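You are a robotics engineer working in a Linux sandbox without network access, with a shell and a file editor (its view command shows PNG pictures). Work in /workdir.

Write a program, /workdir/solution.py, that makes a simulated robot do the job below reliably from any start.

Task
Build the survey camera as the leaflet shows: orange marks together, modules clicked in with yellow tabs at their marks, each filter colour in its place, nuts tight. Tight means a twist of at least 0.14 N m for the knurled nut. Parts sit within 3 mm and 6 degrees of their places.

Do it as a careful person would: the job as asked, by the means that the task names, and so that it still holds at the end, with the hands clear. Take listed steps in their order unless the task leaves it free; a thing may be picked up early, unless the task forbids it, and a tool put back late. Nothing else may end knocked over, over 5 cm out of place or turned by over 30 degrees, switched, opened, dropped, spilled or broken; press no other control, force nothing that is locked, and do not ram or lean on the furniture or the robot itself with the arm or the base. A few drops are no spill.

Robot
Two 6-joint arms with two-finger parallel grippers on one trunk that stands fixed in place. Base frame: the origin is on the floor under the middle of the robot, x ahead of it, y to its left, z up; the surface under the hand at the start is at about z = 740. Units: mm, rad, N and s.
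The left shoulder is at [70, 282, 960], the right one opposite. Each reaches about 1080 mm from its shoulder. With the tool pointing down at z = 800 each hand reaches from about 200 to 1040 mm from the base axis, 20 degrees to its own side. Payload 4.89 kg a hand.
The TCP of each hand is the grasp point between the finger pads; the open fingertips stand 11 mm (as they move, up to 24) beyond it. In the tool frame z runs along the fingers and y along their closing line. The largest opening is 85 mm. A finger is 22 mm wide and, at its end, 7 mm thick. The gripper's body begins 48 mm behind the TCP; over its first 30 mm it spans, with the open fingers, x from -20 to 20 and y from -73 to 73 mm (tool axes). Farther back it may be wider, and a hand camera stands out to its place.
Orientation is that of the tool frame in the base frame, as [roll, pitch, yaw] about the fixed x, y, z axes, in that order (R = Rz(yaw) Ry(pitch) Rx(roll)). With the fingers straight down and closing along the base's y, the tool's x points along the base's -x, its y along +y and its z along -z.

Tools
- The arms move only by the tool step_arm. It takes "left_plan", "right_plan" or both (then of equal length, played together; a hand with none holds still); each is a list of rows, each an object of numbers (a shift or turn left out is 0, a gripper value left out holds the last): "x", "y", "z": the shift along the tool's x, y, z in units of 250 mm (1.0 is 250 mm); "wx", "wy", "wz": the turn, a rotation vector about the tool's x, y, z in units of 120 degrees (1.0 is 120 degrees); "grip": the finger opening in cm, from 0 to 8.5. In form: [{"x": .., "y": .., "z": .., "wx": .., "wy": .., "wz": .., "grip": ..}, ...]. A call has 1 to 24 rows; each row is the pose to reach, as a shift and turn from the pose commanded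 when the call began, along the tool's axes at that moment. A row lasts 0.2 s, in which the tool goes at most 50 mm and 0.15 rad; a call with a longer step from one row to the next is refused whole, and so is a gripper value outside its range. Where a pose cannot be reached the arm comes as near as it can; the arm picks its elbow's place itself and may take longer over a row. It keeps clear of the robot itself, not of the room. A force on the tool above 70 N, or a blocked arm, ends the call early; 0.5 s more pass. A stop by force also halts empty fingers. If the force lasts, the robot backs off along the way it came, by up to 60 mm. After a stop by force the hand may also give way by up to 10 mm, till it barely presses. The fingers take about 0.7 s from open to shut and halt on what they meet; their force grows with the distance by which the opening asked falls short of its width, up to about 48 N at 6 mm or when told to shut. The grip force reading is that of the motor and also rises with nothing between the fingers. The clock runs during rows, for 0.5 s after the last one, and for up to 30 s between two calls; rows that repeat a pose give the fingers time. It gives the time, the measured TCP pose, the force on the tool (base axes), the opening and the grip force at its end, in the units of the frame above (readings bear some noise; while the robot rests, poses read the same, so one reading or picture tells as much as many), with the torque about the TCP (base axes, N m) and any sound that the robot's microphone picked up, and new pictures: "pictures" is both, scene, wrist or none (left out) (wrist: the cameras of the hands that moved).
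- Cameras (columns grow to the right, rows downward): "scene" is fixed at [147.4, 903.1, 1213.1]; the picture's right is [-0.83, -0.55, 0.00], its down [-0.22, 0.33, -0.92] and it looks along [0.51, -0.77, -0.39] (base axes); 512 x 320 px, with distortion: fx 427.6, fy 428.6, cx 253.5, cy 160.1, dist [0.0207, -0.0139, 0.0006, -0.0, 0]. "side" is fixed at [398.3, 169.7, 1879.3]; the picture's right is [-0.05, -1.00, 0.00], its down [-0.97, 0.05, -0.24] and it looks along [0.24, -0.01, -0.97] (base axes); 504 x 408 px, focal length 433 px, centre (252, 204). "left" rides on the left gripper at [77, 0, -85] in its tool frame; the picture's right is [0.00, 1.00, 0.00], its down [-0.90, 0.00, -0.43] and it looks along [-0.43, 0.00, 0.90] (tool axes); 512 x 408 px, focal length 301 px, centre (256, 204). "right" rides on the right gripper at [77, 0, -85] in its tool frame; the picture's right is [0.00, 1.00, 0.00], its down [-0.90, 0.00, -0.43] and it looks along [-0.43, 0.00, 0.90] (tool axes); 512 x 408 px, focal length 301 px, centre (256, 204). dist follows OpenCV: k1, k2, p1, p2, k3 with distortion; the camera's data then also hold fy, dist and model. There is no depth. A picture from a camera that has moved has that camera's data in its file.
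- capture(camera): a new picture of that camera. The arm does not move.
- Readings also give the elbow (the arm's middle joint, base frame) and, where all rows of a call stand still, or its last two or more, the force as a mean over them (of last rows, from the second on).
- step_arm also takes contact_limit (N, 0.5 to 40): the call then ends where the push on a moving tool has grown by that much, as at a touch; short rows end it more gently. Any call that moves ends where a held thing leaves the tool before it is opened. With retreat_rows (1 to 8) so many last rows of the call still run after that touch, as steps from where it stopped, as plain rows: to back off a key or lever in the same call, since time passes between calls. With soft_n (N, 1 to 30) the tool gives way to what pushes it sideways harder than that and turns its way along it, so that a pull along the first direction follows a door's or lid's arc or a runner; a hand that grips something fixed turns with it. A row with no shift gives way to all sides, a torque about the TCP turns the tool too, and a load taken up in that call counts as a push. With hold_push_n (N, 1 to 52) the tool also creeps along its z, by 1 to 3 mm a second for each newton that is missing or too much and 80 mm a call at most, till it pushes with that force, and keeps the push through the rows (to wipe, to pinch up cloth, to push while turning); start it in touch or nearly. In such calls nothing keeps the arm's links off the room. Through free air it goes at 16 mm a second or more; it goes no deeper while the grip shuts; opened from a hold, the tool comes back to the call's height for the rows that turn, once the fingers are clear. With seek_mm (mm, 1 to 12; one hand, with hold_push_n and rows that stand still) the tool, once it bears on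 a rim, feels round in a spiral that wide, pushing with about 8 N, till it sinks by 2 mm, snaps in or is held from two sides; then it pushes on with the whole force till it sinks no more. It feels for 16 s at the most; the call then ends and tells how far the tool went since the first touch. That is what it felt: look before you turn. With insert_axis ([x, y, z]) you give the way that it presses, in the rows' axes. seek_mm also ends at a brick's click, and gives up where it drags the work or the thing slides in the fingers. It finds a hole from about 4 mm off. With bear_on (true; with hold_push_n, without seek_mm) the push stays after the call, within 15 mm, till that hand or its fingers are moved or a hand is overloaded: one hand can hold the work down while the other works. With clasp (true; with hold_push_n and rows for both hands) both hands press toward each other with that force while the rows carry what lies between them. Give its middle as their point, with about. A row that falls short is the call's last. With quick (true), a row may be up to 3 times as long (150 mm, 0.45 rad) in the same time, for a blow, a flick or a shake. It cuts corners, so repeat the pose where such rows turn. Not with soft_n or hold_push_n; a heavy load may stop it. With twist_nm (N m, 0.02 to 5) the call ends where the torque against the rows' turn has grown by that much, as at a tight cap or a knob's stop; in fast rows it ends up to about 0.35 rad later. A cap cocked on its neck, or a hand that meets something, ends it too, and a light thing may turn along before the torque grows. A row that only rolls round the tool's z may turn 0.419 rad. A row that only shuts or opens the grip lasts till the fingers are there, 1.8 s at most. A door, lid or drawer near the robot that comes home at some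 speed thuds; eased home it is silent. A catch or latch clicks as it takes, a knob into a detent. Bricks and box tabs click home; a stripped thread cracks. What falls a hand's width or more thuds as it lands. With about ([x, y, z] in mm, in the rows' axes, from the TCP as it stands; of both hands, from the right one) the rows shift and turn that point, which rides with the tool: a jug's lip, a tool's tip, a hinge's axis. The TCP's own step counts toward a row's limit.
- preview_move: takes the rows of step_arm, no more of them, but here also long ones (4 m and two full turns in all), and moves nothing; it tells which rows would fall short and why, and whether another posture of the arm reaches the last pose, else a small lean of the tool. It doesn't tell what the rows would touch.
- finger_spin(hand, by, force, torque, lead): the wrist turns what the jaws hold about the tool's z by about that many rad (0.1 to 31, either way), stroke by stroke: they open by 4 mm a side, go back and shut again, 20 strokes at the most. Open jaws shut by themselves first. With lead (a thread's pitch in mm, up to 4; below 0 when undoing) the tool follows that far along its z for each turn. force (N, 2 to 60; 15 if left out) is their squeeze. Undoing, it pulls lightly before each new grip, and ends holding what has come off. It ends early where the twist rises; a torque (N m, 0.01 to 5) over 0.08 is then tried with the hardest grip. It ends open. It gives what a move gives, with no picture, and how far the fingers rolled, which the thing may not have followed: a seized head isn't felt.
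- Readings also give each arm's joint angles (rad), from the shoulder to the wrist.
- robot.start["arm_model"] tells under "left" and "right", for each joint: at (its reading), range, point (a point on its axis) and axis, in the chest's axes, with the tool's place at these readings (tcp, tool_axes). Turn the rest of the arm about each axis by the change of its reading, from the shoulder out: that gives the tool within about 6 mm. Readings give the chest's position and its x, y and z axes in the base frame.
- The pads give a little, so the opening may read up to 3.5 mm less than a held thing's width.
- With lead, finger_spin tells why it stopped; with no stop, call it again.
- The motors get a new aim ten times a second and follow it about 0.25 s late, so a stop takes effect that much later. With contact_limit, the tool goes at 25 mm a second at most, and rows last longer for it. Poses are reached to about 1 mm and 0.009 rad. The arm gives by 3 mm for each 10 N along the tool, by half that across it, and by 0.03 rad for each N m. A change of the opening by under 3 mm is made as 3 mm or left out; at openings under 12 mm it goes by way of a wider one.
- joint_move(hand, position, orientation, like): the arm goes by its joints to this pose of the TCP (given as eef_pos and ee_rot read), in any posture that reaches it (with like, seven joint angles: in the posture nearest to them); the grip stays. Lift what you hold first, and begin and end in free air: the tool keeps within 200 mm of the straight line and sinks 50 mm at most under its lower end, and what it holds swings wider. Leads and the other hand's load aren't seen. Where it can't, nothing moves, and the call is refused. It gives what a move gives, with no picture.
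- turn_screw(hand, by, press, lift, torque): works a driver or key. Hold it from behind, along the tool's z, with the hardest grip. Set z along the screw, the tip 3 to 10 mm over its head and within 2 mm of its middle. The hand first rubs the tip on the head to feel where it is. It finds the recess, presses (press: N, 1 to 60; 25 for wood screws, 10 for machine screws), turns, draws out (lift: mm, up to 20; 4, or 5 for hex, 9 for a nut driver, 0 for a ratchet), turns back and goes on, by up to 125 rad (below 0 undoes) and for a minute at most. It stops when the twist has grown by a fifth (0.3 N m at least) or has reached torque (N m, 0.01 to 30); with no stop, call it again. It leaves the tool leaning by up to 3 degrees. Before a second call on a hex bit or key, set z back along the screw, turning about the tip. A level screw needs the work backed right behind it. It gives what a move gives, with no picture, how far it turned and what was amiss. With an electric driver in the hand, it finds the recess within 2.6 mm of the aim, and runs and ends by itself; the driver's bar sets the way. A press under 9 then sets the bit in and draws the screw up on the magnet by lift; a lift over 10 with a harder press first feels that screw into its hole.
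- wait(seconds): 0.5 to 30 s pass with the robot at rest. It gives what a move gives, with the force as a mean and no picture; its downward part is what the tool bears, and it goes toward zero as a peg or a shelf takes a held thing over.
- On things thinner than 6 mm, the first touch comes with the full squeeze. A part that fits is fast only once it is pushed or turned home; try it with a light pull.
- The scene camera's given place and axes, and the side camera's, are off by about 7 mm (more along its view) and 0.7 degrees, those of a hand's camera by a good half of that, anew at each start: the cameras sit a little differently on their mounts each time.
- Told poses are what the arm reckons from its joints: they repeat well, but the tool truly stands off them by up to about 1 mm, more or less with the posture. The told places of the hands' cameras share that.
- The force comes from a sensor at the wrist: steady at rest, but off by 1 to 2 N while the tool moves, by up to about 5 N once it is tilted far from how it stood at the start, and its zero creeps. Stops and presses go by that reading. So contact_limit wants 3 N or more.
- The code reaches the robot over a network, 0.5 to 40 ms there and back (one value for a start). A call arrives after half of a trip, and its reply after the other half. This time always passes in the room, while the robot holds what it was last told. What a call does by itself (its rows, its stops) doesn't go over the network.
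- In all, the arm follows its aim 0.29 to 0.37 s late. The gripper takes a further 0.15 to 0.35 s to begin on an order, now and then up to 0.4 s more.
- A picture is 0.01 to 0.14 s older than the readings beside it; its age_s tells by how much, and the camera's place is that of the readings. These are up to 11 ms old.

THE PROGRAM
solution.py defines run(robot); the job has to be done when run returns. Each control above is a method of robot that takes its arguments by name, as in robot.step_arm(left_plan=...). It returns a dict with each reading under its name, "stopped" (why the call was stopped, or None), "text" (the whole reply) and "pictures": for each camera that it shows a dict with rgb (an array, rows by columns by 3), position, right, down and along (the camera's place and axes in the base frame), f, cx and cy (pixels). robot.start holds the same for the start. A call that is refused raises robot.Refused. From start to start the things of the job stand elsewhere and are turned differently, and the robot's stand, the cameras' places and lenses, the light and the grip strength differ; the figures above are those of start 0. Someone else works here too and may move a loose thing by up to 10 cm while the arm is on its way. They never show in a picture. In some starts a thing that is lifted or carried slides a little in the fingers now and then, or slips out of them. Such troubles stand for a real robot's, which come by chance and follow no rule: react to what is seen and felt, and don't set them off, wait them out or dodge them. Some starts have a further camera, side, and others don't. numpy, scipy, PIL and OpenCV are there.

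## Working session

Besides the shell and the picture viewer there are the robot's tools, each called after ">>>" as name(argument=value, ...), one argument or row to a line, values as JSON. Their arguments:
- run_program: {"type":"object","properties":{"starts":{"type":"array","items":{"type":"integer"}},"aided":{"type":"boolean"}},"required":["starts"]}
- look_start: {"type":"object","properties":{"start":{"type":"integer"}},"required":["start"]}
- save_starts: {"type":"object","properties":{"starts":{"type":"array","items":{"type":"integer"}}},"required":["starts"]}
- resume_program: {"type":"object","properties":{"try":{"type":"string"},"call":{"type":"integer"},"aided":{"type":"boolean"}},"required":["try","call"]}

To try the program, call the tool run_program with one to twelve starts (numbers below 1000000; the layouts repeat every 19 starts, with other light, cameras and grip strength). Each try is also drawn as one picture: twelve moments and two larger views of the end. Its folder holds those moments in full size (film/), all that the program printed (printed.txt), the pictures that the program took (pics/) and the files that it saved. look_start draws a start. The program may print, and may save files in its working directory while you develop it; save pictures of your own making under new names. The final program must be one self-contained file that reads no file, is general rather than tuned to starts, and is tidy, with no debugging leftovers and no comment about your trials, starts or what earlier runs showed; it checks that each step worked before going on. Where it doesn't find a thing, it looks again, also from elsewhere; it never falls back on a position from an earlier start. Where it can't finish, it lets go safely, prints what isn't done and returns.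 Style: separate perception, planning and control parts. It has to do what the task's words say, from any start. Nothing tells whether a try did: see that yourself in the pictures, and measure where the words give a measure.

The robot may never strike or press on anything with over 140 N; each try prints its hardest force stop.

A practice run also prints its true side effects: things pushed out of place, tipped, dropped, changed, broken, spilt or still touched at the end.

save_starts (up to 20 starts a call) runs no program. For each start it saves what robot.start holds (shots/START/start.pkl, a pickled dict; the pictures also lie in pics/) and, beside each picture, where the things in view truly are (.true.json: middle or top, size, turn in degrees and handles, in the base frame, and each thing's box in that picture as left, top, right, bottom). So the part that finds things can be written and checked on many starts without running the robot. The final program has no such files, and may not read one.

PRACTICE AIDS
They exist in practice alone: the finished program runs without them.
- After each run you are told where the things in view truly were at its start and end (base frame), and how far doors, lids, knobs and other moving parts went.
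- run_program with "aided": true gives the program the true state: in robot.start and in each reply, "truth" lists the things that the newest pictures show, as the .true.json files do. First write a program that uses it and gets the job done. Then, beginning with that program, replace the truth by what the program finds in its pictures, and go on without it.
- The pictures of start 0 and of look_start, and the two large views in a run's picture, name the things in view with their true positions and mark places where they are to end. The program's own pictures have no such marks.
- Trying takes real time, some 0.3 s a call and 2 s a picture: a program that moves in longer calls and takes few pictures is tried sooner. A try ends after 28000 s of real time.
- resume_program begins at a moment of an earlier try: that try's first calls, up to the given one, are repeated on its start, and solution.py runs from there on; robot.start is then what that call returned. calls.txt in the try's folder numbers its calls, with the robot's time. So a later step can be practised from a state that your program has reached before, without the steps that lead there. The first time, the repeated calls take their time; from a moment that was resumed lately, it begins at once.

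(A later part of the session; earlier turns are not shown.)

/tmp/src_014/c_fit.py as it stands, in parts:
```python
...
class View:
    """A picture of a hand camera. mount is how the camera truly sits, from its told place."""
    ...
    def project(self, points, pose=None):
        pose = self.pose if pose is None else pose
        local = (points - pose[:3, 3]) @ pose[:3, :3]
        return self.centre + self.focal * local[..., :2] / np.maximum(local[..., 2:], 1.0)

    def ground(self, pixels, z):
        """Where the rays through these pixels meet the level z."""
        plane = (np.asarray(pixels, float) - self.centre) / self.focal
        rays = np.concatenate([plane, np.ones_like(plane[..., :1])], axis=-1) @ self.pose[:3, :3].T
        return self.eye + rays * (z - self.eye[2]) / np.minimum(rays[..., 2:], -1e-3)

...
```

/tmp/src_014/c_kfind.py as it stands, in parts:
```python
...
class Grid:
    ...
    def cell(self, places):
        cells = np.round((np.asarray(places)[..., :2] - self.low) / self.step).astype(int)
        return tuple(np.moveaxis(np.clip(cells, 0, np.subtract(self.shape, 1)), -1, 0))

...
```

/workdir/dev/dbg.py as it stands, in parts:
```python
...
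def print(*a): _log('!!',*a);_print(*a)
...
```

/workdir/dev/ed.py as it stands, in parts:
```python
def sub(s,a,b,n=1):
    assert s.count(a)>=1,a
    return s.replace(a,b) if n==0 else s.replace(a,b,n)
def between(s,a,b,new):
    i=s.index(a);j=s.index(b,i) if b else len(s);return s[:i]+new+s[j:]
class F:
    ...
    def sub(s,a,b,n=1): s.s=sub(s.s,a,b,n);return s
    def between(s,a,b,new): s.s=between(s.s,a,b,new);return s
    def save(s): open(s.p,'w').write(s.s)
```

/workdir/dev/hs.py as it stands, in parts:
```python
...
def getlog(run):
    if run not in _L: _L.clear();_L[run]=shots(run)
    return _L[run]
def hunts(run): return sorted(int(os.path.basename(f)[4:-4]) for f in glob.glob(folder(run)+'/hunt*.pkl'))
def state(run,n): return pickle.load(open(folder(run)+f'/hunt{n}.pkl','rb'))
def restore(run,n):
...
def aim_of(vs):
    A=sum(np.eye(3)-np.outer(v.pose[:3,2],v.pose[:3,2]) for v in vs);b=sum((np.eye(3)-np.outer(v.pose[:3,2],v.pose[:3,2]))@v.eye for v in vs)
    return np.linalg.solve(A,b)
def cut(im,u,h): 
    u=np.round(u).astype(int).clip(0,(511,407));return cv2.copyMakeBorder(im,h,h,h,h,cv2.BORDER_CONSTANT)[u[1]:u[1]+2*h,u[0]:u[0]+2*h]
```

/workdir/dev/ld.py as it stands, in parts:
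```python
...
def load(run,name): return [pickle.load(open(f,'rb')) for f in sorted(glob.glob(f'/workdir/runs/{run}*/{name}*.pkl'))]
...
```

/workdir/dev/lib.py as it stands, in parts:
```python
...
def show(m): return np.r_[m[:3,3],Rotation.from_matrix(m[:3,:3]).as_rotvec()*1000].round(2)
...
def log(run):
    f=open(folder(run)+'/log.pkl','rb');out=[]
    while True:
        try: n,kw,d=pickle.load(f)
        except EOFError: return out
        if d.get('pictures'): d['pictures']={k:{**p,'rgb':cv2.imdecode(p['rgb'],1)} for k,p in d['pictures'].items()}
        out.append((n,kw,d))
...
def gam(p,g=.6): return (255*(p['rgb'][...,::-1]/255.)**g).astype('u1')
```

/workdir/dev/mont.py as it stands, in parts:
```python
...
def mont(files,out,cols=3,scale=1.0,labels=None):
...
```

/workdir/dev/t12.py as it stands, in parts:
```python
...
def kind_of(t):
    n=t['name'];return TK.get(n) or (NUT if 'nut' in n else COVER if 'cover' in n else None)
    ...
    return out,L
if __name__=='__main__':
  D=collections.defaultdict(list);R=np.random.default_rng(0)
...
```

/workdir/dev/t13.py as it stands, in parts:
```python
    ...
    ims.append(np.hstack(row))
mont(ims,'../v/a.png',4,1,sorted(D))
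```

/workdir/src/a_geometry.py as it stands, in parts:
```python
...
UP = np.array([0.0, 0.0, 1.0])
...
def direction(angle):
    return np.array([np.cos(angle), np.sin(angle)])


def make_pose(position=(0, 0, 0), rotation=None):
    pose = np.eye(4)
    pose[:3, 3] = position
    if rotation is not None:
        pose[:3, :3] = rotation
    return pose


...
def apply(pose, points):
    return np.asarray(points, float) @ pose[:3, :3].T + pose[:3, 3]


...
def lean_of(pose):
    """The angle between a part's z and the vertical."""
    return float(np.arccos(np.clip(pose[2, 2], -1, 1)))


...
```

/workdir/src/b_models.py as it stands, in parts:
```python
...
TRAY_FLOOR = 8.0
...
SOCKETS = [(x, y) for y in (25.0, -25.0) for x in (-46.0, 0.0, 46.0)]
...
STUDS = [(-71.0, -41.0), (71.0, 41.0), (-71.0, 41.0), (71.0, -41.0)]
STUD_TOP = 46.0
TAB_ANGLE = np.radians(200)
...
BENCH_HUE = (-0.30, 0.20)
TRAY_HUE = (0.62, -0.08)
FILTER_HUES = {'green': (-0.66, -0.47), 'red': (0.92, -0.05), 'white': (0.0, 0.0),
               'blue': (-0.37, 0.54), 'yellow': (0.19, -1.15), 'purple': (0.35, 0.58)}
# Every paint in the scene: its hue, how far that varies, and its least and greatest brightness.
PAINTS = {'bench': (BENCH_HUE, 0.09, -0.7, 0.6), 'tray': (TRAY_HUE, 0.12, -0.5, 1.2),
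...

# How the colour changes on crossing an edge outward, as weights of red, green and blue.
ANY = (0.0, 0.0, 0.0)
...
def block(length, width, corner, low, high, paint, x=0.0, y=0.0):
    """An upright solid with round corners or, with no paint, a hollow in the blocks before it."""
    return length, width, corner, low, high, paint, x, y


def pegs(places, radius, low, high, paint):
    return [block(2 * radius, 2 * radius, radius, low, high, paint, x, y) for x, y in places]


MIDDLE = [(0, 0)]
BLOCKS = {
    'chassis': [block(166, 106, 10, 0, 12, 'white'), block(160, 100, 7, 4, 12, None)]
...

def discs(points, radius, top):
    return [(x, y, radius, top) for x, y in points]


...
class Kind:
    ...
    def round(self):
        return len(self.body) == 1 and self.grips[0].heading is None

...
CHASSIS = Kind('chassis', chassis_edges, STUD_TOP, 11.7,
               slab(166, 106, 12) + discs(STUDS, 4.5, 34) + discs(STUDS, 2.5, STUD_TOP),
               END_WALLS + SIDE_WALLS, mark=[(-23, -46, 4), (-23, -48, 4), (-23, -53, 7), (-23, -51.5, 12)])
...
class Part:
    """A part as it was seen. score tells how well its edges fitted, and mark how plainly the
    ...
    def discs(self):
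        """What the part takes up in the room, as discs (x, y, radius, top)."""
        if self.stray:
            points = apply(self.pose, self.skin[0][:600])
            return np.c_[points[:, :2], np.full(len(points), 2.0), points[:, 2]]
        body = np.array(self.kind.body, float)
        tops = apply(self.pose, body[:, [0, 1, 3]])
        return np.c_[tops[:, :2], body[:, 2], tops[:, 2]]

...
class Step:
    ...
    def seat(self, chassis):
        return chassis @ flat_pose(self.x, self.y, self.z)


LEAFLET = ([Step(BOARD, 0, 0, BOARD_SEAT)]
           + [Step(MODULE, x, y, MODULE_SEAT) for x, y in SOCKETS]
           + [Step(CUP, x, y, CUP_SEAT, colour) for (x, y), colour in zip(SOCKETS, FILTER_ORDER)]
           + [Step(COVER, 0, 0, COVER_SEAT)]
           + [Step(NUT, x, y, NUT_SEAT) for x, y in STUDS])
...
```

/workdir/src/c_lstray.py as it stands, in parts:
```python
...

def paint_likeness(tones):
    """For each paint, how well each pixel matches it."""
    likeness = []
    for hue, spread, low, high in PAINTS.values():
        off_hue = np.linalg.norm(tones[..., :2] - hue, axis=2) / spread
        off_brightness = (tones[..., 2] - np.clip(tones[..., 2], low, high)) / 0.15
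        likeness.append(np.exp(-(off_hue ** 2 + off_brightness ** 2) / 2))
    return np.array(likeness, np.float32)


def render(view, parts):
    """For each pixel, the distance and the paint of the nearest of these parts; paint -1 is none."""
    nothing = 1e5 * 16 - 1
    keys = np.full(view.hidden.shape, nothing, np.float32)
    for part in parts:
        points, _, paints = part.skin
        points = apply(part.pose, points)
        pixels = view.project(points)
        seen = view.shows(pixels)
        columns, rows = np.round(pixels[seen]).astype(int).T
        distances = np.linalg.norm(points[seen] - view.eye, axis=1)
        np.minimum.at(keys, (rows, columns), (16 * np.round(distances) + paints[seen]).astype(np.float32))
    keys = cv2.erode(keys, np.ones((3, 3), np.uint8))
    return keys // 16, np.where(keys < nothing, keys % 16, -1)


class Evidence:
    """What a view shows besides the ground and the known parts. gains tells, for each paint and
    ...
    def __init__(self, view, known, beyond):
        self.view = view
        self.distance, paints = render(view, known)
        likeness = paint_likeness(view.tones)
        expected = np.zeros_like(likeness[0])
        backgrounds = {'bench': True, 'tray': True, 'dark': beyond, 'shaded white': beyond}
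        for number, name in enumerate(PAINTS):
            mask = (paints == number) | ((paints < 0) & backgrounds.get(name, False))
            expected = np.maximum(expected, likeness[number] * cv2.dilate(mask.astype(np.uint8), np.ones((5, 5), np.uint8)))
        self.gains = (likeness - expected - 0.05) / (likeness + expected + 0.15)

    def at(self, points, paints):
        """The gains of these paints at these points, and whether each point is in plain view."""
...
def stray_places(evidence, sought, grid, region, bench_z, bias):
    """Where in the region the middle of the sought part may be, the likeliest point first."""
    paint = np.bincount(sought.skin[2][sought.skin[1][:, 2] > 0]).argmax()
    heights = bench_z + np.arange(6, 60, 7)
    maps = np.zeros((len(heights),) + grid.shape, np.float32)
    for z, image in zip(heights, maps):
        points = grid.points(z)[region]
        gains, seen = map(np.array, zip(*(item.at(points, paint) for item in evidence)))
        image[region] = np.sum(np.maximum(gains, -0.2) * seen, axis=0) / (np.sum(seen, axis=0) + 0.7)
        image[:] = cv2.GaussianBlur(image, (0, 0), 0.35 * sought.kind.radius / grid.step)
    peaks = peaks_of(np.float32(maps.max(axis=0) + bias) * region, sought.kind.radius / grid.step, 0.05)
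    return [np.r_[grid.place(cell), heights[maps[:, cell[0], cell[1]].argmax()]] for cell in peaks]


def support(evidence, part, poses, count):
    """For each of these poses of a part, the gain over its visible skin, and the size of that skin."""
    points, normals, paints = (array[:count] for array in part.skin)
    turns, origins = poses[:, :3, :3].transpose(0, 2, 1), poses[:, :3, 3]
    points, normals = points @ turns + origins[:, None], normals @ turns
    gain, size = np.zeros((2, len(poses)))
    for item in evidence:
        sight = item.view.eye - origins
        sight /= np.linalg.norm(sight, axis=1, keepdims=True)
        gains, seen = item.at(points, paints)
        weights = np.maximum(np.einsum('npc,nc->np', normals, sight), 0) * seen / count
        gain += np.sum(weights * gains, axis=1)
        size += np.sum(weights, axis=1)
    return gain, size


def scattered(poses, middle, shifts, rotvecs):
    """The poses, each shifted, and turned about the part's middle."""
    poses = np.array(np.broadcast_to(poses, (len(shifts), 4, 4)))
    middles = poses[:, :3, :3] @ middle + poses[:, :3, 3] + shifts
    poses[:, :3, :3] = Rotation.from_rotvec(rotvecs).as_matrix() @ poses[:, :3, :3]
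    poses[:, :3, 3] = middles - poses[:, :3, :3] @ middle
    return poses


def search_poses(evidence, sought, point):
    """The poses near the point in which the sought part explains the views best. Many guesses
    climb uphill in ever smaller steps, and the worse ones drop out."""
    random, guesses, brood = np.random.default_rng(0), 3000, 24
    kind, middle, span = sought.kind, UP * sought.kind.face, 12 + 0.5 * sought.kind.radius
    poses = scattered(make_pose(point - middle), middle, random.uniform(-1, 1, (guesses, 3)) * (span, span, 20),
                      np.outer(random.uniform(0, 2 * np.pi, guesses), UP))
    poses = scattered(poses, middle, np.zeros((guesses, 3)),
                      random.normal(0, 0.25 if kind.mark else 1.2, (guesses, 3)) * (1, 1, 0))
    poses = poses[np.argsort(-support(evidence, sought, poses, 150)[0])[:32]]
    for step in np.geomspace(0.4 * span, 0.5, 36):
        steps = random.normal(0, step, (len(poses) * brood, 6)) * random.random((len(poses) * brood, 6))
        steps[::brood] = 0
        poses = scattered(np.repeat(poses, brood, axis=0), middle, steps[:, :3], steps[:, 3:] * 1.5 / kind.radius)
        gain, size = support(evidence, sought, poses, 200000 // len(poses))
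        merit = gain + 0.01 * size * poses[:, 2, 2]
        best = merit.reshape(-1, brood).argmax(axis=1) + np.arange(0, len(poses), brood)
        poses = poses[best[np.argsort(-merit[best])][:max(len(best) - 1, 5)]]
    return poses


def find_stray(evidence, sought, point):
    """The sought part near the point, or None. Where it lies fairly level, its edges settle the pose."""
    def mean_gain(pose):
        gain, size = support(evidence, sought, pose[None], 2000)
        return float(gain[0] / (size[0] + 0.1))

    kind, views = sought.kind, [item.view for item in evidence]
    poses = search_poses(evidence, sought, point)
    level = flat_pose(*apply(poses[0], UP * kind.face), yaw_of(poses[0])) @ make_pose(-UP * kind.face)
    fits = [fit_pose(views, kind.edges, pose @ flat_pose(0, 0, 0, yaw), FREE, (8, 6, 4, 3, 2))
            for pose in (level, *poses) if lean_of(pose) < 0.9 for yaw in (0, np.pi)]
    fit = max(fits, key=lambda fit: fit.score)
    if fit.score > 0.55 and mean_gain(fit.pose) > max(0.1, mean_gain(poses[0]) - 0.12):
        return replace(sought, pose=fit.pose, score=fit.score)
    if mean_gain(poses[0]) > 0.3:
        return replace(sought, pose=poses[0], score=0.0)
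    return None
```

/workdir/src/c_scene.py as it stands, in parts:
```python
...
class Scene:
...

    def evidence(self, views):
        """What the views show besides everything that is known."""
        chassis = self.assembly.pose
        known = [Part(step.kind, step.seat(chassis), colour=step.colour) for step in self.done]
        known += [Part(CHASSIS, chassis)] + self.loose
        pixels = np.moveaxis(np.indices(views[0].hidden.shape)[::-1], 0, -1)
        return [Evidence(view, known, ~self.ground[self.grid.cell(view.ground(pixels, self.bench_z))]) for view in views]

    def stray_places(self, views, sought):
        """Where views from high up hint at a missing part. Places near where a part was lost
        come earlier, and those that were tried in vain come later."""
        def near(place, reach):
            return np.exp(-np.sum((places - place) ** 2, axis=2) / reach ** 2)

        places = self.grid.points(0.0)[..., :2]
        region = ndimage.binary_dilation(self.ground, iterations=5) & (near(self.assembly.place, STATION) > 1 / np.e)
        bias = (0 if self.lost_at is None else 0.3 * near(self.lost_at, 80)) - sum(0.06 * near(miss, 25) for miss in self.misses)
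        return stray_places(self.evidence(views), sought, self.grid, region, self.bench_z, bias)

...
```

View /workdir/v/a.png

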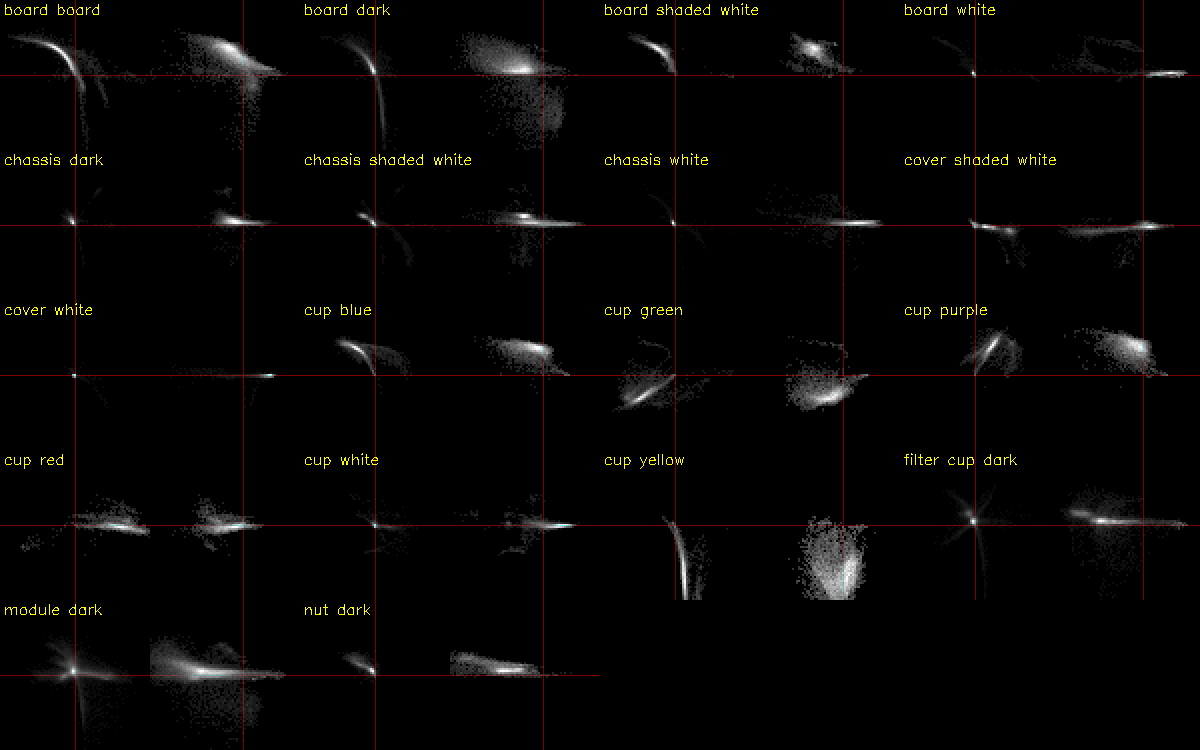

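```bash
cd /workdir/dev; cp -r ../src /tmp/src_016; cat ed.py; python3 - <<'E'
from ed import F
f=F('b_models')
f.between("# Every paint in the scene:","# How the colour changes",'''# Every paint in the scene: its hue, its brightness and how far that varies, and the share of it
# that mirrors its surroundings.
PAINTS = {'bench': (BENCH_HUE, -0.05, 0.25, 0.1), 'tray': (TRAY_HUE, 0.25, 0.3, 0.15),
          'dark': ((-0.04, 0.07), -1.0, 0.45, 0.3), 'board': ((-0.22, 0.42), -0.3, 0.25, 0.2),
          'shaded white': ((-0.05, 0.05), -0.15, 0.4, 0.55),
          **{name: (hue, 0.45 if name == 'white' else -0.3, 0.3, 0.15) for name, hue in FILTER_HUES.items()}}

''')
f.between("BLOCKS = {","def discs(",'''TAB = [13 * direction(TAB_ANGLE + angle) for angle in (-0.15, 0, 0.15)]
BLOCKS = {
    'chassis': [block(166, 106, 10, 0, 12, 'white'), block(160, 100, 7, 4, 12, None)]
    + pegs(STUDS, 4.5, 4, 34, 'shaded white') + pegs(STUDS, 2.5, 34, STUD_TOP, 'white'),
    'board': [block(128, 86, 4, 0, 2, 'board'), block(48, 8, 0, 2, 13.5, 'white')]
    + pegs(SOCKETS, 16, 2, 6, 'dark') + pegs(SOCKETS, 13.3, 2, 6, None),
    'cover': [block(166, 106, 10, 0, 25, 'white'), block(50, 14.5, 2, 25, 37, 'white')]
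    + pegs(SOCKETS, 13, 0, 25, None),
    'module': pegs(MIDDLE, 12.6, 0, 8, 'dark') + pegs(TAB, 1.5, 5, 8, 'yellow')
    + [block(13.1, 20.8, 6.5, 8, 20, 'dark'), block(12, 6, 0, 0, 1, 'yellow')],
    'filter cup': pegs(MIDDLE, 15.8, 0, 18, 'own') + pegs(MIDDLE, 13.5, 0, 17, None)
    + pegs(MIDDLE, 12.8, 18, 24, 'own') + pegs(MIDDLE, 8.4, 17, 24, 'dark'),
    'nut': pegs(MIDDLE, 7.5, 0, 12, 'dark') + pegs(MIDDLE, 8.7, 2, 11, 'dark'),
}


def sphere_points(count):
    """Directions spread evenly all round."""
    z = np.linspace(-1, 1, 2 * count + 1)[1::2]
    return np.c_[direction(2.39996 * np.arange(count)).T * np.sqrt(1 - z ** 2)[:, None], z]


SIGHT_LINES = sphere_points(400)
SKIN_SAMPLES = 2000


@dataclass
class Skin:
    """A part's surface as faces of 1 mm cubes, in no order. A normal's length is the true area
    of its face. exposed tells, for each of the SIGHT_LINES, which of the first faces show."""
    points: np.ndarray
    normals: np.ndarray
    paints: np.ndarray
    exposed: np.ndarray


@functools.lru_cache(maxsize=None)
def skin_of(name, colour):
    low, shape = np.array([-87, -57, -4]) + 0.5, (174, 114, 54)
    x, y, z = np.meshgrid(*map(np.add, map(np.arange, shape), low), indexing='ij', sparse=True)
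    solid, numbers = np.full(shape, -1), {paint: number for number, paint in enumerate(PAINTS)}
    for length, width, corner, foot, top, paint, mid_x, mid_y in BLOCKS[name]:
        beyond = np.hypot(np.maximum(abs(x - mid_x) - length / 2 + corner, 0),
                          np.maximum(abs(y - mid_y) - width / 2 + corner, 0))
        solid[(beyond <= corner) & (z > foot) & (z < top)] = numbers.get(colour if paint == 'own' else paint, -1)
    faces = np.vstack([np.c_[cells, np.tile(step, (len(cells), 1))] for step in np.r_[np.eye(3, dtype=int), -np.eye(3, dtype=int)]
                       for cells in [np.argwhere((solid >= 0) & (np.roll(solid, -step, (0, 1, 2)) < 0))]])
    cells, steps = np.hsplit(np.random.default_rng(0).permutation(faces), 2)
    paints, middles = solid[tuple(cells.T)], cells + steps / 2
    paints[(paints == numbers['white']) & (steps[:, 2] == 0)] = numbers['shaded white']
    slopes = np.gradient(ndimage.gaussian_filter(np.float32(solid < 0), 1.0))
    normals = np.column_stack([ndimage.map_coordinates(slope, middles.T, order=1) for slope in slopes]) + 0.01 * steps
    exposed = np.ones((len(SIGHT_LINES), min(len(cells), SKIN_SAMPLES)), bool)
    for distance in (3, 5, 7, 10, 14, 19, 25):
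        ahead = np.round((cells + 1.5 * steps)[:SKIN_SAMPLES] + distance * SIGHT_LINES[:, None]).astype(int)
        exposed &= solid[tuple(np.moveaxis(np.clip(ahead, 0, np.subtract(shape, 1)), -1, 0))] < 0
    return Skin(low + middles, normals / np.abs(normals).sum(axis=1, keepdims=True), paints, exposed)


''')
f.sub("self.skin[0][:600]","self.skin.points[:600]").save()
f=F('c_lstray')
f.between("def paint_likeness","def render",'''def paint_likeness(tones):
    """For each paint, how likely it is to show as each pixel does. Gloss makes a paint paler."""
    def bell(hue, brightness, hue_spread, spread):
        spreads = np.float32([hue_spread, hue_spread, spread])
        return np.exp(-np.sum(((tones - np.float32([*hue, brightness])) / spreads) ** 2, axis=-1) / 2) / spreads.prod()

    likeness = []
    for hue, brightness, spread, mirroring in PAINTS.values():
        depth = np.linalg.norm(hue)
        own = np.mean([bell(np.multiply(hue, 1 - pale), brightness + depth * pale, 0.05 + 0.06 * depth, spread)
                       for pale in np.linspace(-0.4, 0.4, 5)], axis=0)
        likeness.append((1 - mirroring) * own + mirroring * bell(hue, brightness - 0.3, 0.28, 0.55))
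    return np.array(likeness)


''')
f.sub("""        points, _, paints = part.skin
        points = apply(part.pose, points)
""","""        points, paints = apply(part.pose, part.skin.points), part.skin.paints
""")
f.between("        expected = np.zeros_like","    def at(",'''        expected = np.full_like(likeness[0], ODDITY)
        backgrounds = {'bench': 0.6, 'tray': 0.4, 'dark': 0.5 * beyond, 'shaded white': 0.5 * beyond}
        for number, name in enumerate(PAINTS):
            share = np.float32((paints == number) + (paints < 0) * backgrounds.get(name, 0.0))
            expected += likeness[number] * cv2.GaussianBlur(share, (0, 0), 1.5)
        self.gains = (likeness - expected) / (likeness + expected)

''')
f.sub("def paint_likeness","""ODDITY = 2.0    # the likeness of what is no known paint


def paint_likeness""")
f.sub("np.bincount(sought.skin[2][sought.skin[1][:, 2] > 0]).argmax()","np.bincount(sought.skin.paints, np.maximum(sought.skin.normals[:, 2], 0)).argmax()")
f.between("def support(","def scattered",'''def support(evidence, part, poses, count):
    """For each of these poses of a part, the gain over its visible skin, and the size of that skin."""
    skin, turns, origins = part.skin, poses[:, :3, :3], poses[:, :3, 3]
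    points = skin.points[:count] @ turns.transpose(0, 2, 1) + origins[:, None]
    gain, size = np.zeros((2, len(poses)))
    for item in evidence:
        sight = np.einsum('nc,ncd->nd', item.view.eye - origins, turns)
        sight /= np.linalg.norm(sight, axis=1, keepdims=True)
        gains, seen = item.at(points, skin.paints[:count])
        seen &= skin.exposed[np.argmax(sight @ SIGHT_LINES.T, axis=1), :count]
        weights = np.maximum(sight @ skin.normals[:count].T, 0) * seen
        gain += np.mean(weights * gains, axis=1)
        size += np.mean(weights, axis=1)
    return 4 * gain / len(evidence), 4 * size / len(evidence)


def unrest(relief, part, poses):
    """How far each pose is from lying on the relief: sunk into it, or in the air."""
    points = part.skin.points[:300] @ poses[:, :3, :3].transpose(0, 2, 1) + poses[:, None, :3, 3]
    heights = points[..., 2] - relief(points)
    return 0.5 * np.mean(np.clip(-heights - 0.5, 0, 5), axis=1) + 0.01 * np.maximum(heights.min(axis=1) - 2, 0)


''')
f.between("def search_poses","def find_stray",'''def search_poses(evidence, relief, sought, point):
    """The poses near the point in which the sought part explains the views best. Many guesses
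    climb uphill in ever smaller steps, and the worse ones drop out."""
    def merit_of(poses):
        count = int(np.clip(200000 // len(poses), 200, sought.skin.exposed.shape[1]))
        return support(evidence, sought, poses, count)[0] - unrest(relief, sought, poses) + 0.01 * poses[:, 2, 2]

    random, guesses, brood = np.random.default_rng(0), 3000, 24
    kind, middle, span = sought.kind, UP * sought.kind.face, 12 + 0.5 * sought.kind.radius
    poses = scattered(make_pose(point - middle), middle, random.uniform(-1, 1, (guesses, 3)) * (span, span, 25),
                      np.outer(random.uniform(0, 2 * np.pi, guesses), UP))
    poses = scattered(poses, middle, np.zeros((guesses, 3)),
                      random.normal(0, 0.25 if kind.mark else 1.4, (guesses, 3)) * (1, 1, 0))
    poses = poses[np.argsort(-merit_of(poses))[:36]]
    for step in np.geomspace(0.4 * span, 0.5, 40):
        steps = random.normal(0, step, (len(poses) * brood, 6)) * random.random((len(poses) * brood, 6))
        steps[::brood] = 0
        poses = scattered(np.repeat(poses, brood, axis=0), middle, steps[:, :3], steps[:, 3:] * 3 / kind.radius)
        merit = merit_of(poses)
        best = merit.reshape(-1, brood).argmax(axis=1) + np.arange(0, len(poses), brood)
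        poses = poses[best[np.argsort(-merit[best])][:max(len(best) - 1, 5)]]
    return poses


''')
f.sub("def find_stray(evidence, sought","def find_stray(evidence, relief, sought").sub("search_poses(evidence, sought, point)\n    level","search_poses(evidence, relief, sought, point)\n    level").sub("pose[None], 2000)","pose[None], sought.skin.exposed.shape[1])").save()
f=F('c_scene')
f.between("    def evidence(","    def stray_places",'''    def known_parts(self):
        chassis = self.assembly.pose
        fitted = [Part(step.kind, step.seat(chassis), colour=step.colour) for step in self.done]
        return fitted + [Part(CHASSIS, chassis)] + self.loose

    def evidence(self, views):
        """What the views show besides everything that is known."""
        pixels = np.moveaxis(np.indices(views[0].hidden.shape)[::-1], 0, -1)
        return [Evidence(view, self.known_parts(), ~self.ground[self.grid.cell(view.ground(pixels, self.bench_z))])
                for view in views]

    def relief(self):
        """Tells how high the ground or the known parts reach at given places."""
        heights = self.bench_z + TRAY_FLOOR * (self.tray_room > 3)
        for part in self.known_parts():
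            points = apply(part.pose, part.skin.points)
            np.maximum.at(heights, self.grid.cell(points), points[:, 2])
        heights = ndimage.grey_erosion(heights, 3)
        return lambda places: heights[self.grid.cell(places)]

''').save()
E
cat > t14.py <<'E'
from hs import *
from t12 import kind_of
import time
def cases(runs):
    for run in runs:
        L=None;seen=[]
        for n in hunts(run):
            st=state(run,n);S=getlog(run);near=[k for k in S if n<k<=st['end']]
            if L is None: L=[d.get('truth') for _,_,d in log(run)]
            m=st.get('per',4)
            for gi in range(0,len(near)-m+1,m):
                g=near[gi:gi+m];vs=[View(S[k][1],S[k][2],st['mounts'][S[k][0]]) for k in g];pt=aim_of(vs)
                known=[b[:2,3] for a,b,c,d in st['loose'] if a==st['sought'][0]]+[LEAFLET[i].seat(st['A'])[:2,3] for i in st['done'] if LEAFLET[i].kind.name==st['sought'][0]]
                T=[t for k in g for t in L[k] or [] if kind_of(t) and kind_of(t).name==st['sought'][0] and np.linalg.norm(t['centre'][:2]-pt[:2])<22+.5*kind_of(t).radius and (t['tilt']>2 or all(np.linalg.norm(t['centre'][:2]-q)>5 for q in known))]
                t=T[0] if T else None;key=np.array(t['centre'] if t else pt)
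                if any(np.linalg.norm(key-q)<(3 if t else 15) for q in seen): continue
                seen.append(key);yield run,n,gi//m,t
if __name__=='__main__':
    if sys.argv[1]=='mk': pickle.dump(list(cases(sys.argv[3:])),open(f'/tmp/cases{sys.argv[2]}.pkl','wb'));sys.exit()
    C=pickle.load(open(f'/tmp/cases{sys.argv[1]}.pkl','rb'));sel=eval(sys.argv[2]);ims=[]
    for i,(run,n,gi,t) in enumerate(C):
        if not sel(i,t): continue
        sc,views,sought,groups,mk=restore(run,n);vs=[mk(k) for k in groups[gi]];pt=aim_of(vs);t0=time.time()
        ev=sc.evidence(vs);rel=sc.relief();P=search_poses(ev,rel,sought,pt);g,s=support(ev,sought,P,sought.skin.exposed.shape[1]);u=unrest(rel,sought,P)
        c=apply(P[0],UP*sought.kind.height/2)
        print(i,run,n,gi,sought.name[:10],f'g {g[0]:.2f} size {s[0]:.2f} u {u[0]:.2f} lean',np.degrees([lean_of(p) for p in P]).round().astype(int),*(('TRUE',t['tilt'],(c-t['centre']).round(0),'z',t['centre'][2]) if t else ('none',c.round())),f'{time.time()-t0:.0f}s',flush=True)
        if len(sys.argv)>3:
            paint=np.bincount(sought.skin.paints).argmax();h=int(sought.kind.radius*1.6+20)
            for e in ev[:4]:
                m=(render(e.view,[replace(sought,pose=P[0])])[1]>=0).astype('u1');q=e.view.project(c)
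                for im in (gam({'rgb':e.view.rgb}),np.dstack([(127+127*e.gains[paint]).astype('u1')]*3)):
                    a=cv2.resize(cut(im,q,h),(170,170),interpolation=cv2.INTER_CUBIC);mm=cv2.resize(cut(cv2.erode(m,np.ones((2,2),'u1')),q,h),(170,170),interpolation=0)
                    cv2.drawContours(a,cv2.findContours(mm,cv2.RETR_EXTERNAL,cv2.CHAIN_APPROX_NONE)[0],-1,(0,255,0),1);ims.append(a)
    if ims: mont(ims,'../v/a.png',8,1)
E
python3 t14.py mk A 16_26 16_33 16_36 16_38 16_39 16_40 16_41 16_42; python3 -c "
import pickle;C=pickle.load(open('/tmp/casesA.pkl','rb'));print(len(C),sum(c[3] is not None for c in C))"; export OMP_NUM_THREADS=1 OPENBLAS_NUM_THREADS=1; (python3 t14.py A "lambda i,t:t and i%2" >/tmp/o1 & python3 t14.py A "lambda i,t:t and not i%2" >/tmp/o2; wait); sort -n /tmp/o1 /tmp/o2
```

```text
def sub(s,a,b,n=1):
    assert s.count(a)>=1,a
    return s.replace(a,b) if n==0 else s.replace(a,b,n)
def between(s,a,b,new):
    i=s.index(a);j=s.index(b,i) if b else len(s);return s[:i]+new+s[j:]
class F:
    def __init__(s,p): s.p='/workdir/src/'+p+'.py';s.s=open(s.p).read()
    def sub(s,a,b,n=1): s.s=sub(s.s,a,b,n);return s
    def between(s,a,b,new): s.s=between(s.s,a,b,new);return s
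    def save(s): open(s.p,'w').write(s.s)
113 36
0 16_26 39 0 blue filte g 0.35 size 0.56 u 0.00 lean [1 1 1 2 1] TRUE 0 [ 1. -0.  0.] z 752.0 8s
1 16_26 107 0 board g 0.50 size 1.08 u 0.00 lean [27 26 27 27 27] TRUE 27 [ 0. -1.  1.] z 775.0 8s
2 16_26 225 0 module g 0.34 size 0.70 u 0.00 lean [111 109  29  37  58] TRUE 120 [ 0. -1. -2.] z 760.0 6s
3 16_33 152 0 board g 0.43 size 1.13 u 0.01 lean [23 23 23 24 24] TRUE 23 [ 0. -0. -1.] z 774.0 6s
4 16_33 219 0 board g 0.45 size 1.23 u 0.00 lean [3 2 3 2 3] TRUE 0 [-1. -1. -0.] z 762.0 5s
5 16_33 258 0 yellow fil g 0.28 size 0.56 u 0.00 lean [2 1 4 2 2] TRUE 0 [ 1. -0.  0.] z 752.0 6s
6 16_33 322 0 module g 0.19 size 0.79 u 0.00 lean [17 16 15 19  8] TRUE 4 [ 1. -0. -2.] z 764.0 5s
11 16_33 591 0 module g 0.02 size 0.77 u 0.00 lean [5 1 6 5 5] TRUE 0 [ 1. -2.  1.] z 758.0 5s
15 16_33 719 0 module g 0.39 size 0.78 u 0.00 lean [3 5 2 4 2] TRUE 0 [ 1. -1. -0.] z 750.0 5s
19 16_36 39 0 red filter g 0.17 size 0.56 u 0.01 lean [7 7 6 7 8] TRUE 0 [-0. -1.  2.] z 752.0 5s
20 16_36 92 0 board g 0.47 size 1.24 u 0.03 lean [3 3 4 3 5] TRUE 0 [-0. -0. -1.] z 764.0 5s
28 16_36 235 0 board g 0.47 size 1.22 u 0.00 lean [13 13 13 13 13] TRUE 13 [ 0.  1. -1.] z 764.0 6s
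29 16_36 244 0 yellow fil g 0.16 size 0.56 u 0.01 lean [3 6 4 9 4] TRUE 0 [ 1. -1.  2.] z 752.0 6s
37 16_36 464 0 module g 0.02 size 0.76 u 0.00 lean [  6   5   7 101  94] TRUE 0 [2. 0. 1.] z 758.0 5s
42 16_36 593 0 module g -0.02 size 0.69 u 0.01 lean [ 94  97  99 100 100] TRUE 0 [ 2. -0.  1.] z 758.0 6s
48 16_36 734 0 module g -0.02 size 0.77 u 0.00 lean [14  6 93 94 96] TRUE 0 [1. 1. 1.] z 758.0 6s
51 16_36 794 2 module g 0.17 size 0.77 u 0.00 lean [ 7  5  5  8 12] TRUE 0 [-0.  1.  0.] z 750.0 6s
52 16_36 861 0 module g -0.02 size 0.77 u 0.00 lean [11 12  4  7 12] TRUE 0 [1. 1. 1.] z 758.0 6s
54 16_36 1024 0 module g 0.21 size 0.78 u 0.00 lean [17 19 22 12 11] TRUE 17 [ 1. -1.  1.] z 763.0 6s
55 16_36 1129 0 module g 0.41 size 0.78 u 0.00 lean [2 3 2 5 0] TRUE 0 [ 1. -1. -0.] z 750.0 6s
61 16_36 1341 0 module g 0.01 size 0.77 u 0.00 lean [ 7  3  4 15  6] TRUE 0 [1. 2. 0.] z 758.0 6s
62 16_38 83 0 board g 0.38 size 1.25 u 0.01 lean [7 7 8 8 6] TRUE 3 [-0. -0. -0.] z 760.0 6s
82 16_39 75 0 board g 0.45 size 1.22 u 0.00 lean [11 11 11 10 11] TRUE 10 [0. 0. 1.] z 766.0 6s
83 16_39 84 0 module g -0.44 size 0.53 u 0.00 lean [ 95  93  92  93 103] TRUE 0 [ -0. -19.   2.] z 758.0 5s
87 16_40 118 0 board g 0.36 size 1.20 u 0.00 lean [18 17 18 18 18] TRUE 18 [ 0. -1.  1.] z 768.0 6s
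91 16_40 303 0 module g 0.35 size 0.77 u 0.00 lean [ 3  5  5  7 11] TRUE 0 [ 1. -1.  1.] z 750.0 6s
92 16_40 431 0 module g 0.20 size 0.76 u 0.00 lean [66 58 67 64 70] TRUE 0 [-2. -3. -5.] z 767.0 6s
93 16_40 671 0 module g 0.35 size 0.70 u 0.00 lean [92 80 94 83 90] TRUE 90 [0. 1. 0.] z 753.0 6s
94 16_41 71 0 board g 0.49 size 1.23 u 0.00 lean [2 3 2 3 3] TRUE 4 [1. 2. 0.] z 759.0 6s
95 16_41 80 0 red filter g 0.26 size 0.57 u 0.00 lean [3 4 3 2 2] TRUE 0 [ 1.  0. -0.] z 752.0 6s
96 16_41 300 0 module g 0.24 size 0.78 u 0.00 lean [10  7 13 14 14] TRUE 16 [-0.  0.  1.] z 763.0 6s
97 16_42 180 0 board g 0.49 size 1.23 u 0.00 lean [4 5 5 5 5] TRUE 4 [ 1.  0. -0.] z 760.0 6s
98 16_42 266 0 module g 0.19 size 0.70 u 0.00 lean [81 79 79 80 78] TRUE 86 [ 1. -0.  3.] z 763.0 6s
103 16_42 522 0 module g 0.00 size 0.77 u 0.00 lean [  9   4 101 100  98] TRUE 0 [-0. -1.  2.] z 758.0 6s
106 16_42 656 0 module g -0.02 size 0.77 u 0.00 lean [4 3 2 4 6] TRUE 0 [0. 0. 1.] z 758.0 6s
109 16_42 721 0 module g 0.41 size 0.77 u 0.00 lean [1 3 3 4 1] TRUE 0 [0. 1. 0.] z 750.0 6s
```

```bash
cd /workdir/dev; export OMP_NUM_THREADS=1 OPENBLAS_NUM_THREADS=1; python3 t14.py A "lambda i,t:i in(2,11,42,92,98,29)" v
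```

```text
2 16_26 225 0 module g 0.34 size 0.70 u 0.00 lean [111 109  29  37  58] TRUE 120 [ 0. -1. -2.] z 760.0 7s
11 16_33 591 0 module g 0.02 size 0.77 u 0.00 lean [5 1 6 5 5] TRUE 0 [ 1. -2.  1.] z 758.0 5s
29 16_36 244 0 yellow fil g 0.16 size 0.56 u 0.01 lean [3 6 4 9 4] TRUE 0 [ 1. -1.  2.] z 752.0 5s
42 16_36 593 0 module g -0.02 size 0.69 u 0.01 lean [ 94  97  99 100 100] TRUE 0 [ 2. -0.  1.] z 758.0 5s
92 16_40 431 0 module g 0.20 size 0.76 u 0.00 lean [66 58 67 64 70] TRUE 0 [-2. -3. -5.] z 767.0 5s
98 16_42 266 0 module g 0.19 size 0.70 u 0.00 lean [81 79 79 80 78] TRUE 86 [ 1. -0.  3.] z 763.0 5s
```

View /workdir/v/a.png

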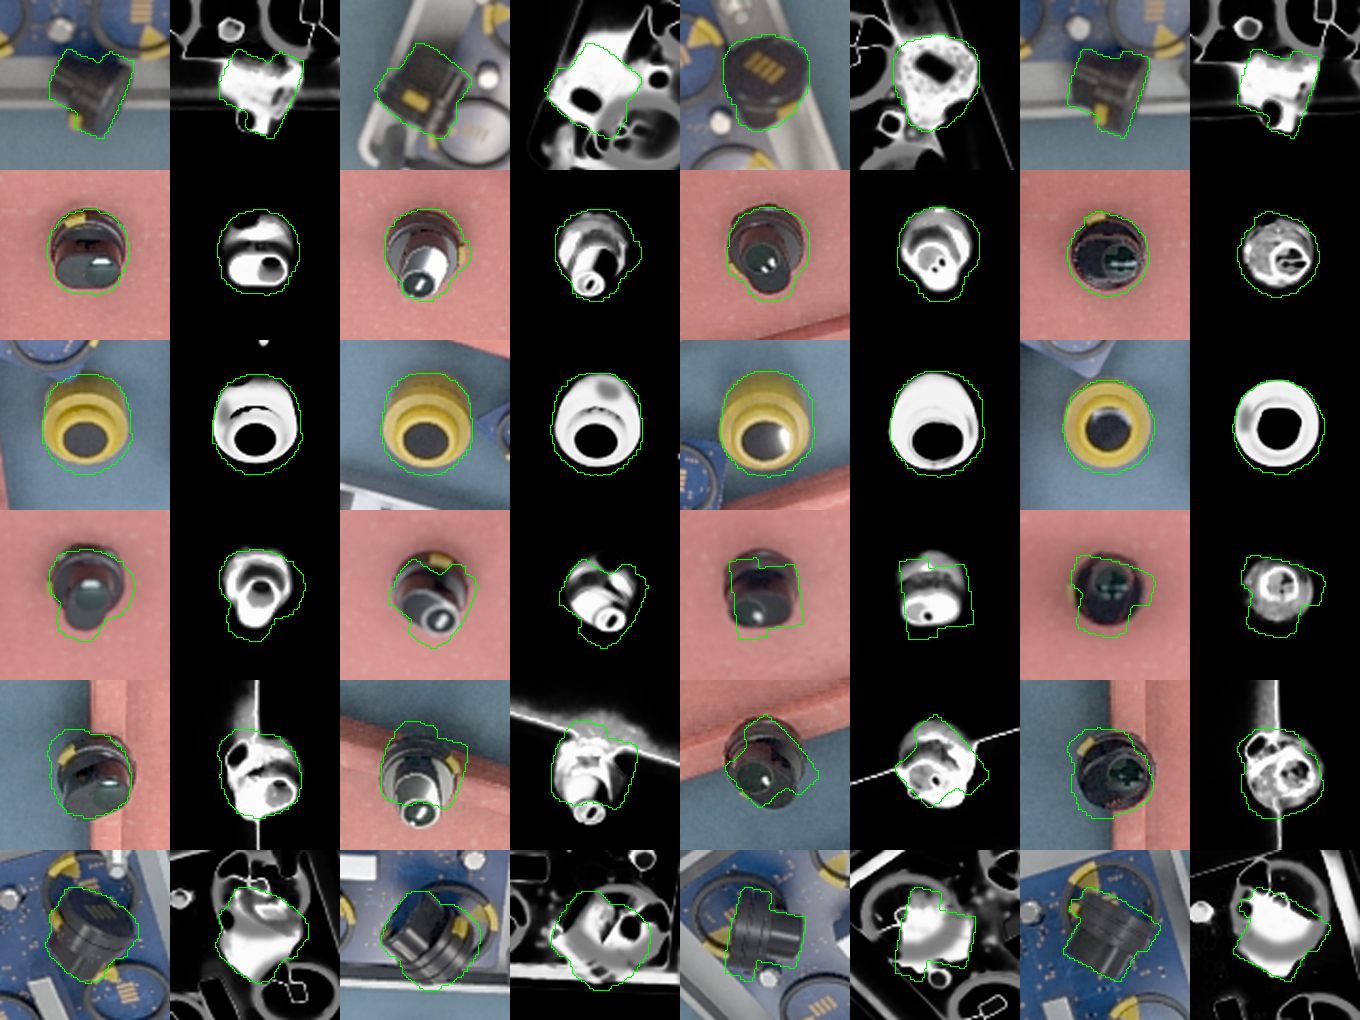

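```bash
cd /workdir/dev; export OMP_NUM_THREADS=1 OPENBLAS_NUM_THREADS=1; python3 - <<'E'
from ed import F
f=F('c_lstray')
f.sub("""        likeness.append((1 - mirroring) * own + mirroring * bell(hue, brightness - 0.3, 0.28, 0.55))
""","""        mirrored = np.mean([bell(np.add(hue, np.multiply(ground, share)), brightness - 0.1, 0.16 + 0.1 * depth, 0.55)
                            for ground in (BENCH_HUE, TRAY_HUE) for share in (0.15, 0.8)], axis=0)
        likeness.append((1 - mirroring) * own + mirroring * mirrored)
""")
f.sub("""ODDITY = 2.0    # the likeness of what is no known paint


""","")
f.sub("expected = np.full_like(likeness[0], ODDITY)","expected = np.where((paints < 0) & ~beyond, 0.5, 2.0)    # for what shows in none of the paints")
f.save()
F('b_models').sub("'bench': (BENCH_HUE, -0.05, 0.25, 0.1), 'tray': (TRAY_HUE, 0.25, 0.3, 0.15)","'bench': (BENCH_HUE, -0.05, 0.25, 0.0), 'tray': (TRAY_HUE, 0.25, 0.3, 0.05)").sub("-1.0, 0.45, 0.3)","-1.0, 0.45, 0.45)").save()
E
(python3 t14.py A "lambda i,t:i%2 and (t or i%3==0)" >/tmp/o1 & python3 t14.py A "lambda i,t:not i%2 and (t or i%3==0)" >/tmp/o2; wait); sort -n /tmp/o1 /tmp/o2 | grep -v board | grep TRUE | cut -d' ' -f1,5-; echo;  sort -n /tmp/o1 /tmp/o2 | grep none | awk '{for(i=1;i<NF;i++) if($i=="g") printf "%s:%s%s ", $1,substr($5,1,3),$(i+1)}'; echo; grep -h board /tmp/o1 /tmp/o2 | grep TRUE | cut -d' ' -f1,6-
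```

```text
0 blue filte g 0.38 size 0.56 u 0.00 lean [1 0 2 3 1] TRUE 0 [ 1. -0.  1.] z 752.0 8s
2 module g 0.34 size 0.71 u 0.00 lean [114 112 114 106 108] TRUE 120 [ 0. -0. -2.] z 760.0 6s
5 yellow fil g 0.37 size 0.56 u 0.00 lean [3 1 3 2 3] TRUE 0 [ 1. -1.  0.] z 752.0 6s
6 module g 0.22 size 0.79 u 0.00 lean [16 17 17 10  7] TRUE 4 [ 0. -0. -2.] z 764.0 6s
11 module g 0.47 size 0.78 u 0.00 lean [3 3 2 4 2] TRUE 0 [ 1. -1. -0.] z 758.0 6s
15 module g 0.58 size 0.77 u 0.00 lean [2 4 4 3 6] TRUE 0 [ 0. -1. -0.] z 750.0 6s
19 red filter g 0.22 size 0.55 u 0.01 lean [5 3 4 5 5] TRUE 0 [-1. -0.  1.] z 752.0 6s
29 yellow fil g 0.19 size 0.55 u 0.00 lean [6 5 4 8 3] TRUE 0 [ 0. -1.  2.] z 752.0 6s
37 module g 0.48 size 0.78 u 0.00 lean [2 4 3 3 2] TRUE 0 [ 1.  0. -0.] z 758.0 6s
42 module g 0.44 size 0.77 u 0.00 lean [1 5 3 2 6] TRUE 0 [1. 0. 0.] z 758.0 6s
48 module g 0.44 size 0.77 u 0.00 lean [2 6 2 8 3] TRUE 0 [ 0. -0. -0.] z 758.0 6s
51 module g 0.23 size 0.77 u 0.00 lean [ 3 10  5  6  1] TRUE 0 [ 0.  0. -0.] z 750.0 6s
52 module g 0.43 size 0.77 u 0.00 lean [2 1 1 1 2] TRUE 0 [ 1.  0. -0.] z 758.0 6s
54 module g 0.21 size 0.78 u 0.00 lean [20 22 16  8 21] TRUE 17 [ 0. -1. -0.] z 763.0 6s
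55 module g 0.59 size 0.78 u 0.00 lean [4 3 3 2 4] TRUE 0 [ 1. -0. -0.] z 750.0 6s
61 module g 0.49 size 0.77 u 0.00 lean [4 5 4 1 2] TRUE 0 [ 1.  0. -0.] z 758.0 6s
83 module g -0.22 size 0.52 u 0.02 lean [89 85 89 94 95] TRUE 0 [ -2. -19.   1.] z 758.0 6s
91 module g 0.55 size 0.77 u 0.00 lean [2 2 1 1 7] TRUE 0 [ 0. -1.  0.] z 750.0 6s
92 module g 0.48 size 0.76 u 0.00 lean [46 46 31 32 59] TRUE 0 [-2. -2. -7.] z 767.0 6s
93 module g 0.59 size 0.74 u 0.00 lean [86 86 88 88 87] TRUE 90 [-0.  1.  1.] z 753.0 6s
95 red filter g 0.36 size 0.58 u 0.00 lean [3 2 3 0 2] TRUE 0 [-0.  1. -0.] z 752.0 6s
96 module g 0.25 size 0.78 u 0.00 lean [13 16 13 16 17] TRUE 16 [ 1.  0. -1.] z 763.0 6s
98 module g 0.19 size 0.70 u 0.00 lean [76 73 77 78 77] TRUE 86 [ 1. -0.  3.] z 763.0 6s
103 module g 0.48 size 0.77 u 0.00 lean [1 1 2 2 3] TRUE 0 [1. 1. 1.] z 758.0 6s
106 module g 0.44 size 0.77 u 0.01 lean [3 2 2 3 3] TRUE 0 [ 1. -1.  1.] z 758.0 6s
109 module g 0.56 size 0.77 u 0.01 lean [5 2 1 1 3] TRUE 0 [0. 1. 1.] z 750.0 6s

9:mod-0.36 12:mod-0.32 18:mod-0.49 21:mod-0.02 24:nut0.27 27:mod-0.40 30:red-0.04 33:mod-0.25 36:mod-0.45 39:red-0.02 45:mod-0.49 57:red0.08 60:red-0.08 63:yel-0.36 66:mod0.18 69:mod-0.18 72:mod0.50 75:mod-0.37 78:mod-0.51 81:mod-0.39 84:mod-0.39 90:mod-0.38 99:mod-0.43 102:mod-0.48 105:mod0.02 108:mod-0.49 111:mod-0.36 
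1 g 0.59 size 1.08 u 0.00 lean [26 27 26 27 26] TRUE 27 [ 0. -1.  1.] z 775.0 8s
3 g 0.52 size 1.11 u 0.01 lean [24 23 22 23 23] TRUE 23 [ 1. -1. -1.] z 774.0 6s
87 g 0.70 size 1.21 u 0.00 lean [17 17 17 17 18] TRUE 18 [0. 0. 1.] z 768.0 6s
97 g 0.73 size 1.23 u 0.00 lean [4 4 5 5 4] TRUE 4 [ 1.  0. -0.] z 760.0 7s
4 g 0.49 size 1.24 u 0.01 lean [2 3 2 2 3] TRUE 0 [-1. -1. -1.] z 762.0 6s
20 g 0.67 size 1.24 u 0.01 lean [4 4 3 4 4] TRUE 0 [-0.  0. -2.] z 764.0 6s
28 g 0.73 size 1.22 u 0.00 lean [13 13 13 13 14] TRUE 13 [ 0.  1. -1.] z 764.0 6s
62 g 0.53 size 1.25 u 0.01 lean [7 7 6 8 8] TRUE 3 [-0. -0. -1.] z 760.0 6s
82 g 0.71 size 1.22 u 0.00 lean [11 11 11 11 11] TRUE 10 [-0.  0.  0.] z 766.0 6s
94 g 0.55 size 1.23 u 0.00 lean [3 3 3 3 5] TRUE 4 [2. 1. 0.] z 759.0 6s
```

```bash
cd /workdir/dev; export OMP_NUM_THREADS=1 OPENBLAS_NUM_THREADS=1; python3 t14.py A "lambda i,t:i in(24,66,72,92,29,19,57)" v
```

```text
19 16_36 39 0 red filter g 0.22 size 0.55 u 0.01 lean [5 3 4 5 5] TRUE 0 [-1. -0.  1.] z 752.0 9s
24 16_36 111 2 nut g 0.27 size 0.71 u 0.00 lean [75 77 70 76 24] none [588.  45. 748.] 6s
29 16_36 244 0 yellow fil g 0.19 size 0.55 u 0.00 lean [6 5 4 8 3] TRUE 0 [ 0. -1.  2.] z 752.0 6s
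57 16_36 1170 1 red filter g 0.08 size 0.63 u 0.00 lean [111 109 110  92 119] none [917. 276. 764.] 6s
66 16_38 337 2 module g 0.18 size 0.66 u 0.00 lean [105 106 105 107 106] none [703.  63. 765.] 6s
72 16_38 539 0 module g 0.50 size 0.78 u 0.00 lean [5 4 6 5 9] none [609. 321. 759.] 6s
92 16_40 431 0 module g 0.48 size 0.76 u 0.00 lean [46 46 31 32 59] TRUE 0 [-2. -2. -7.] z 767.0 6s
```

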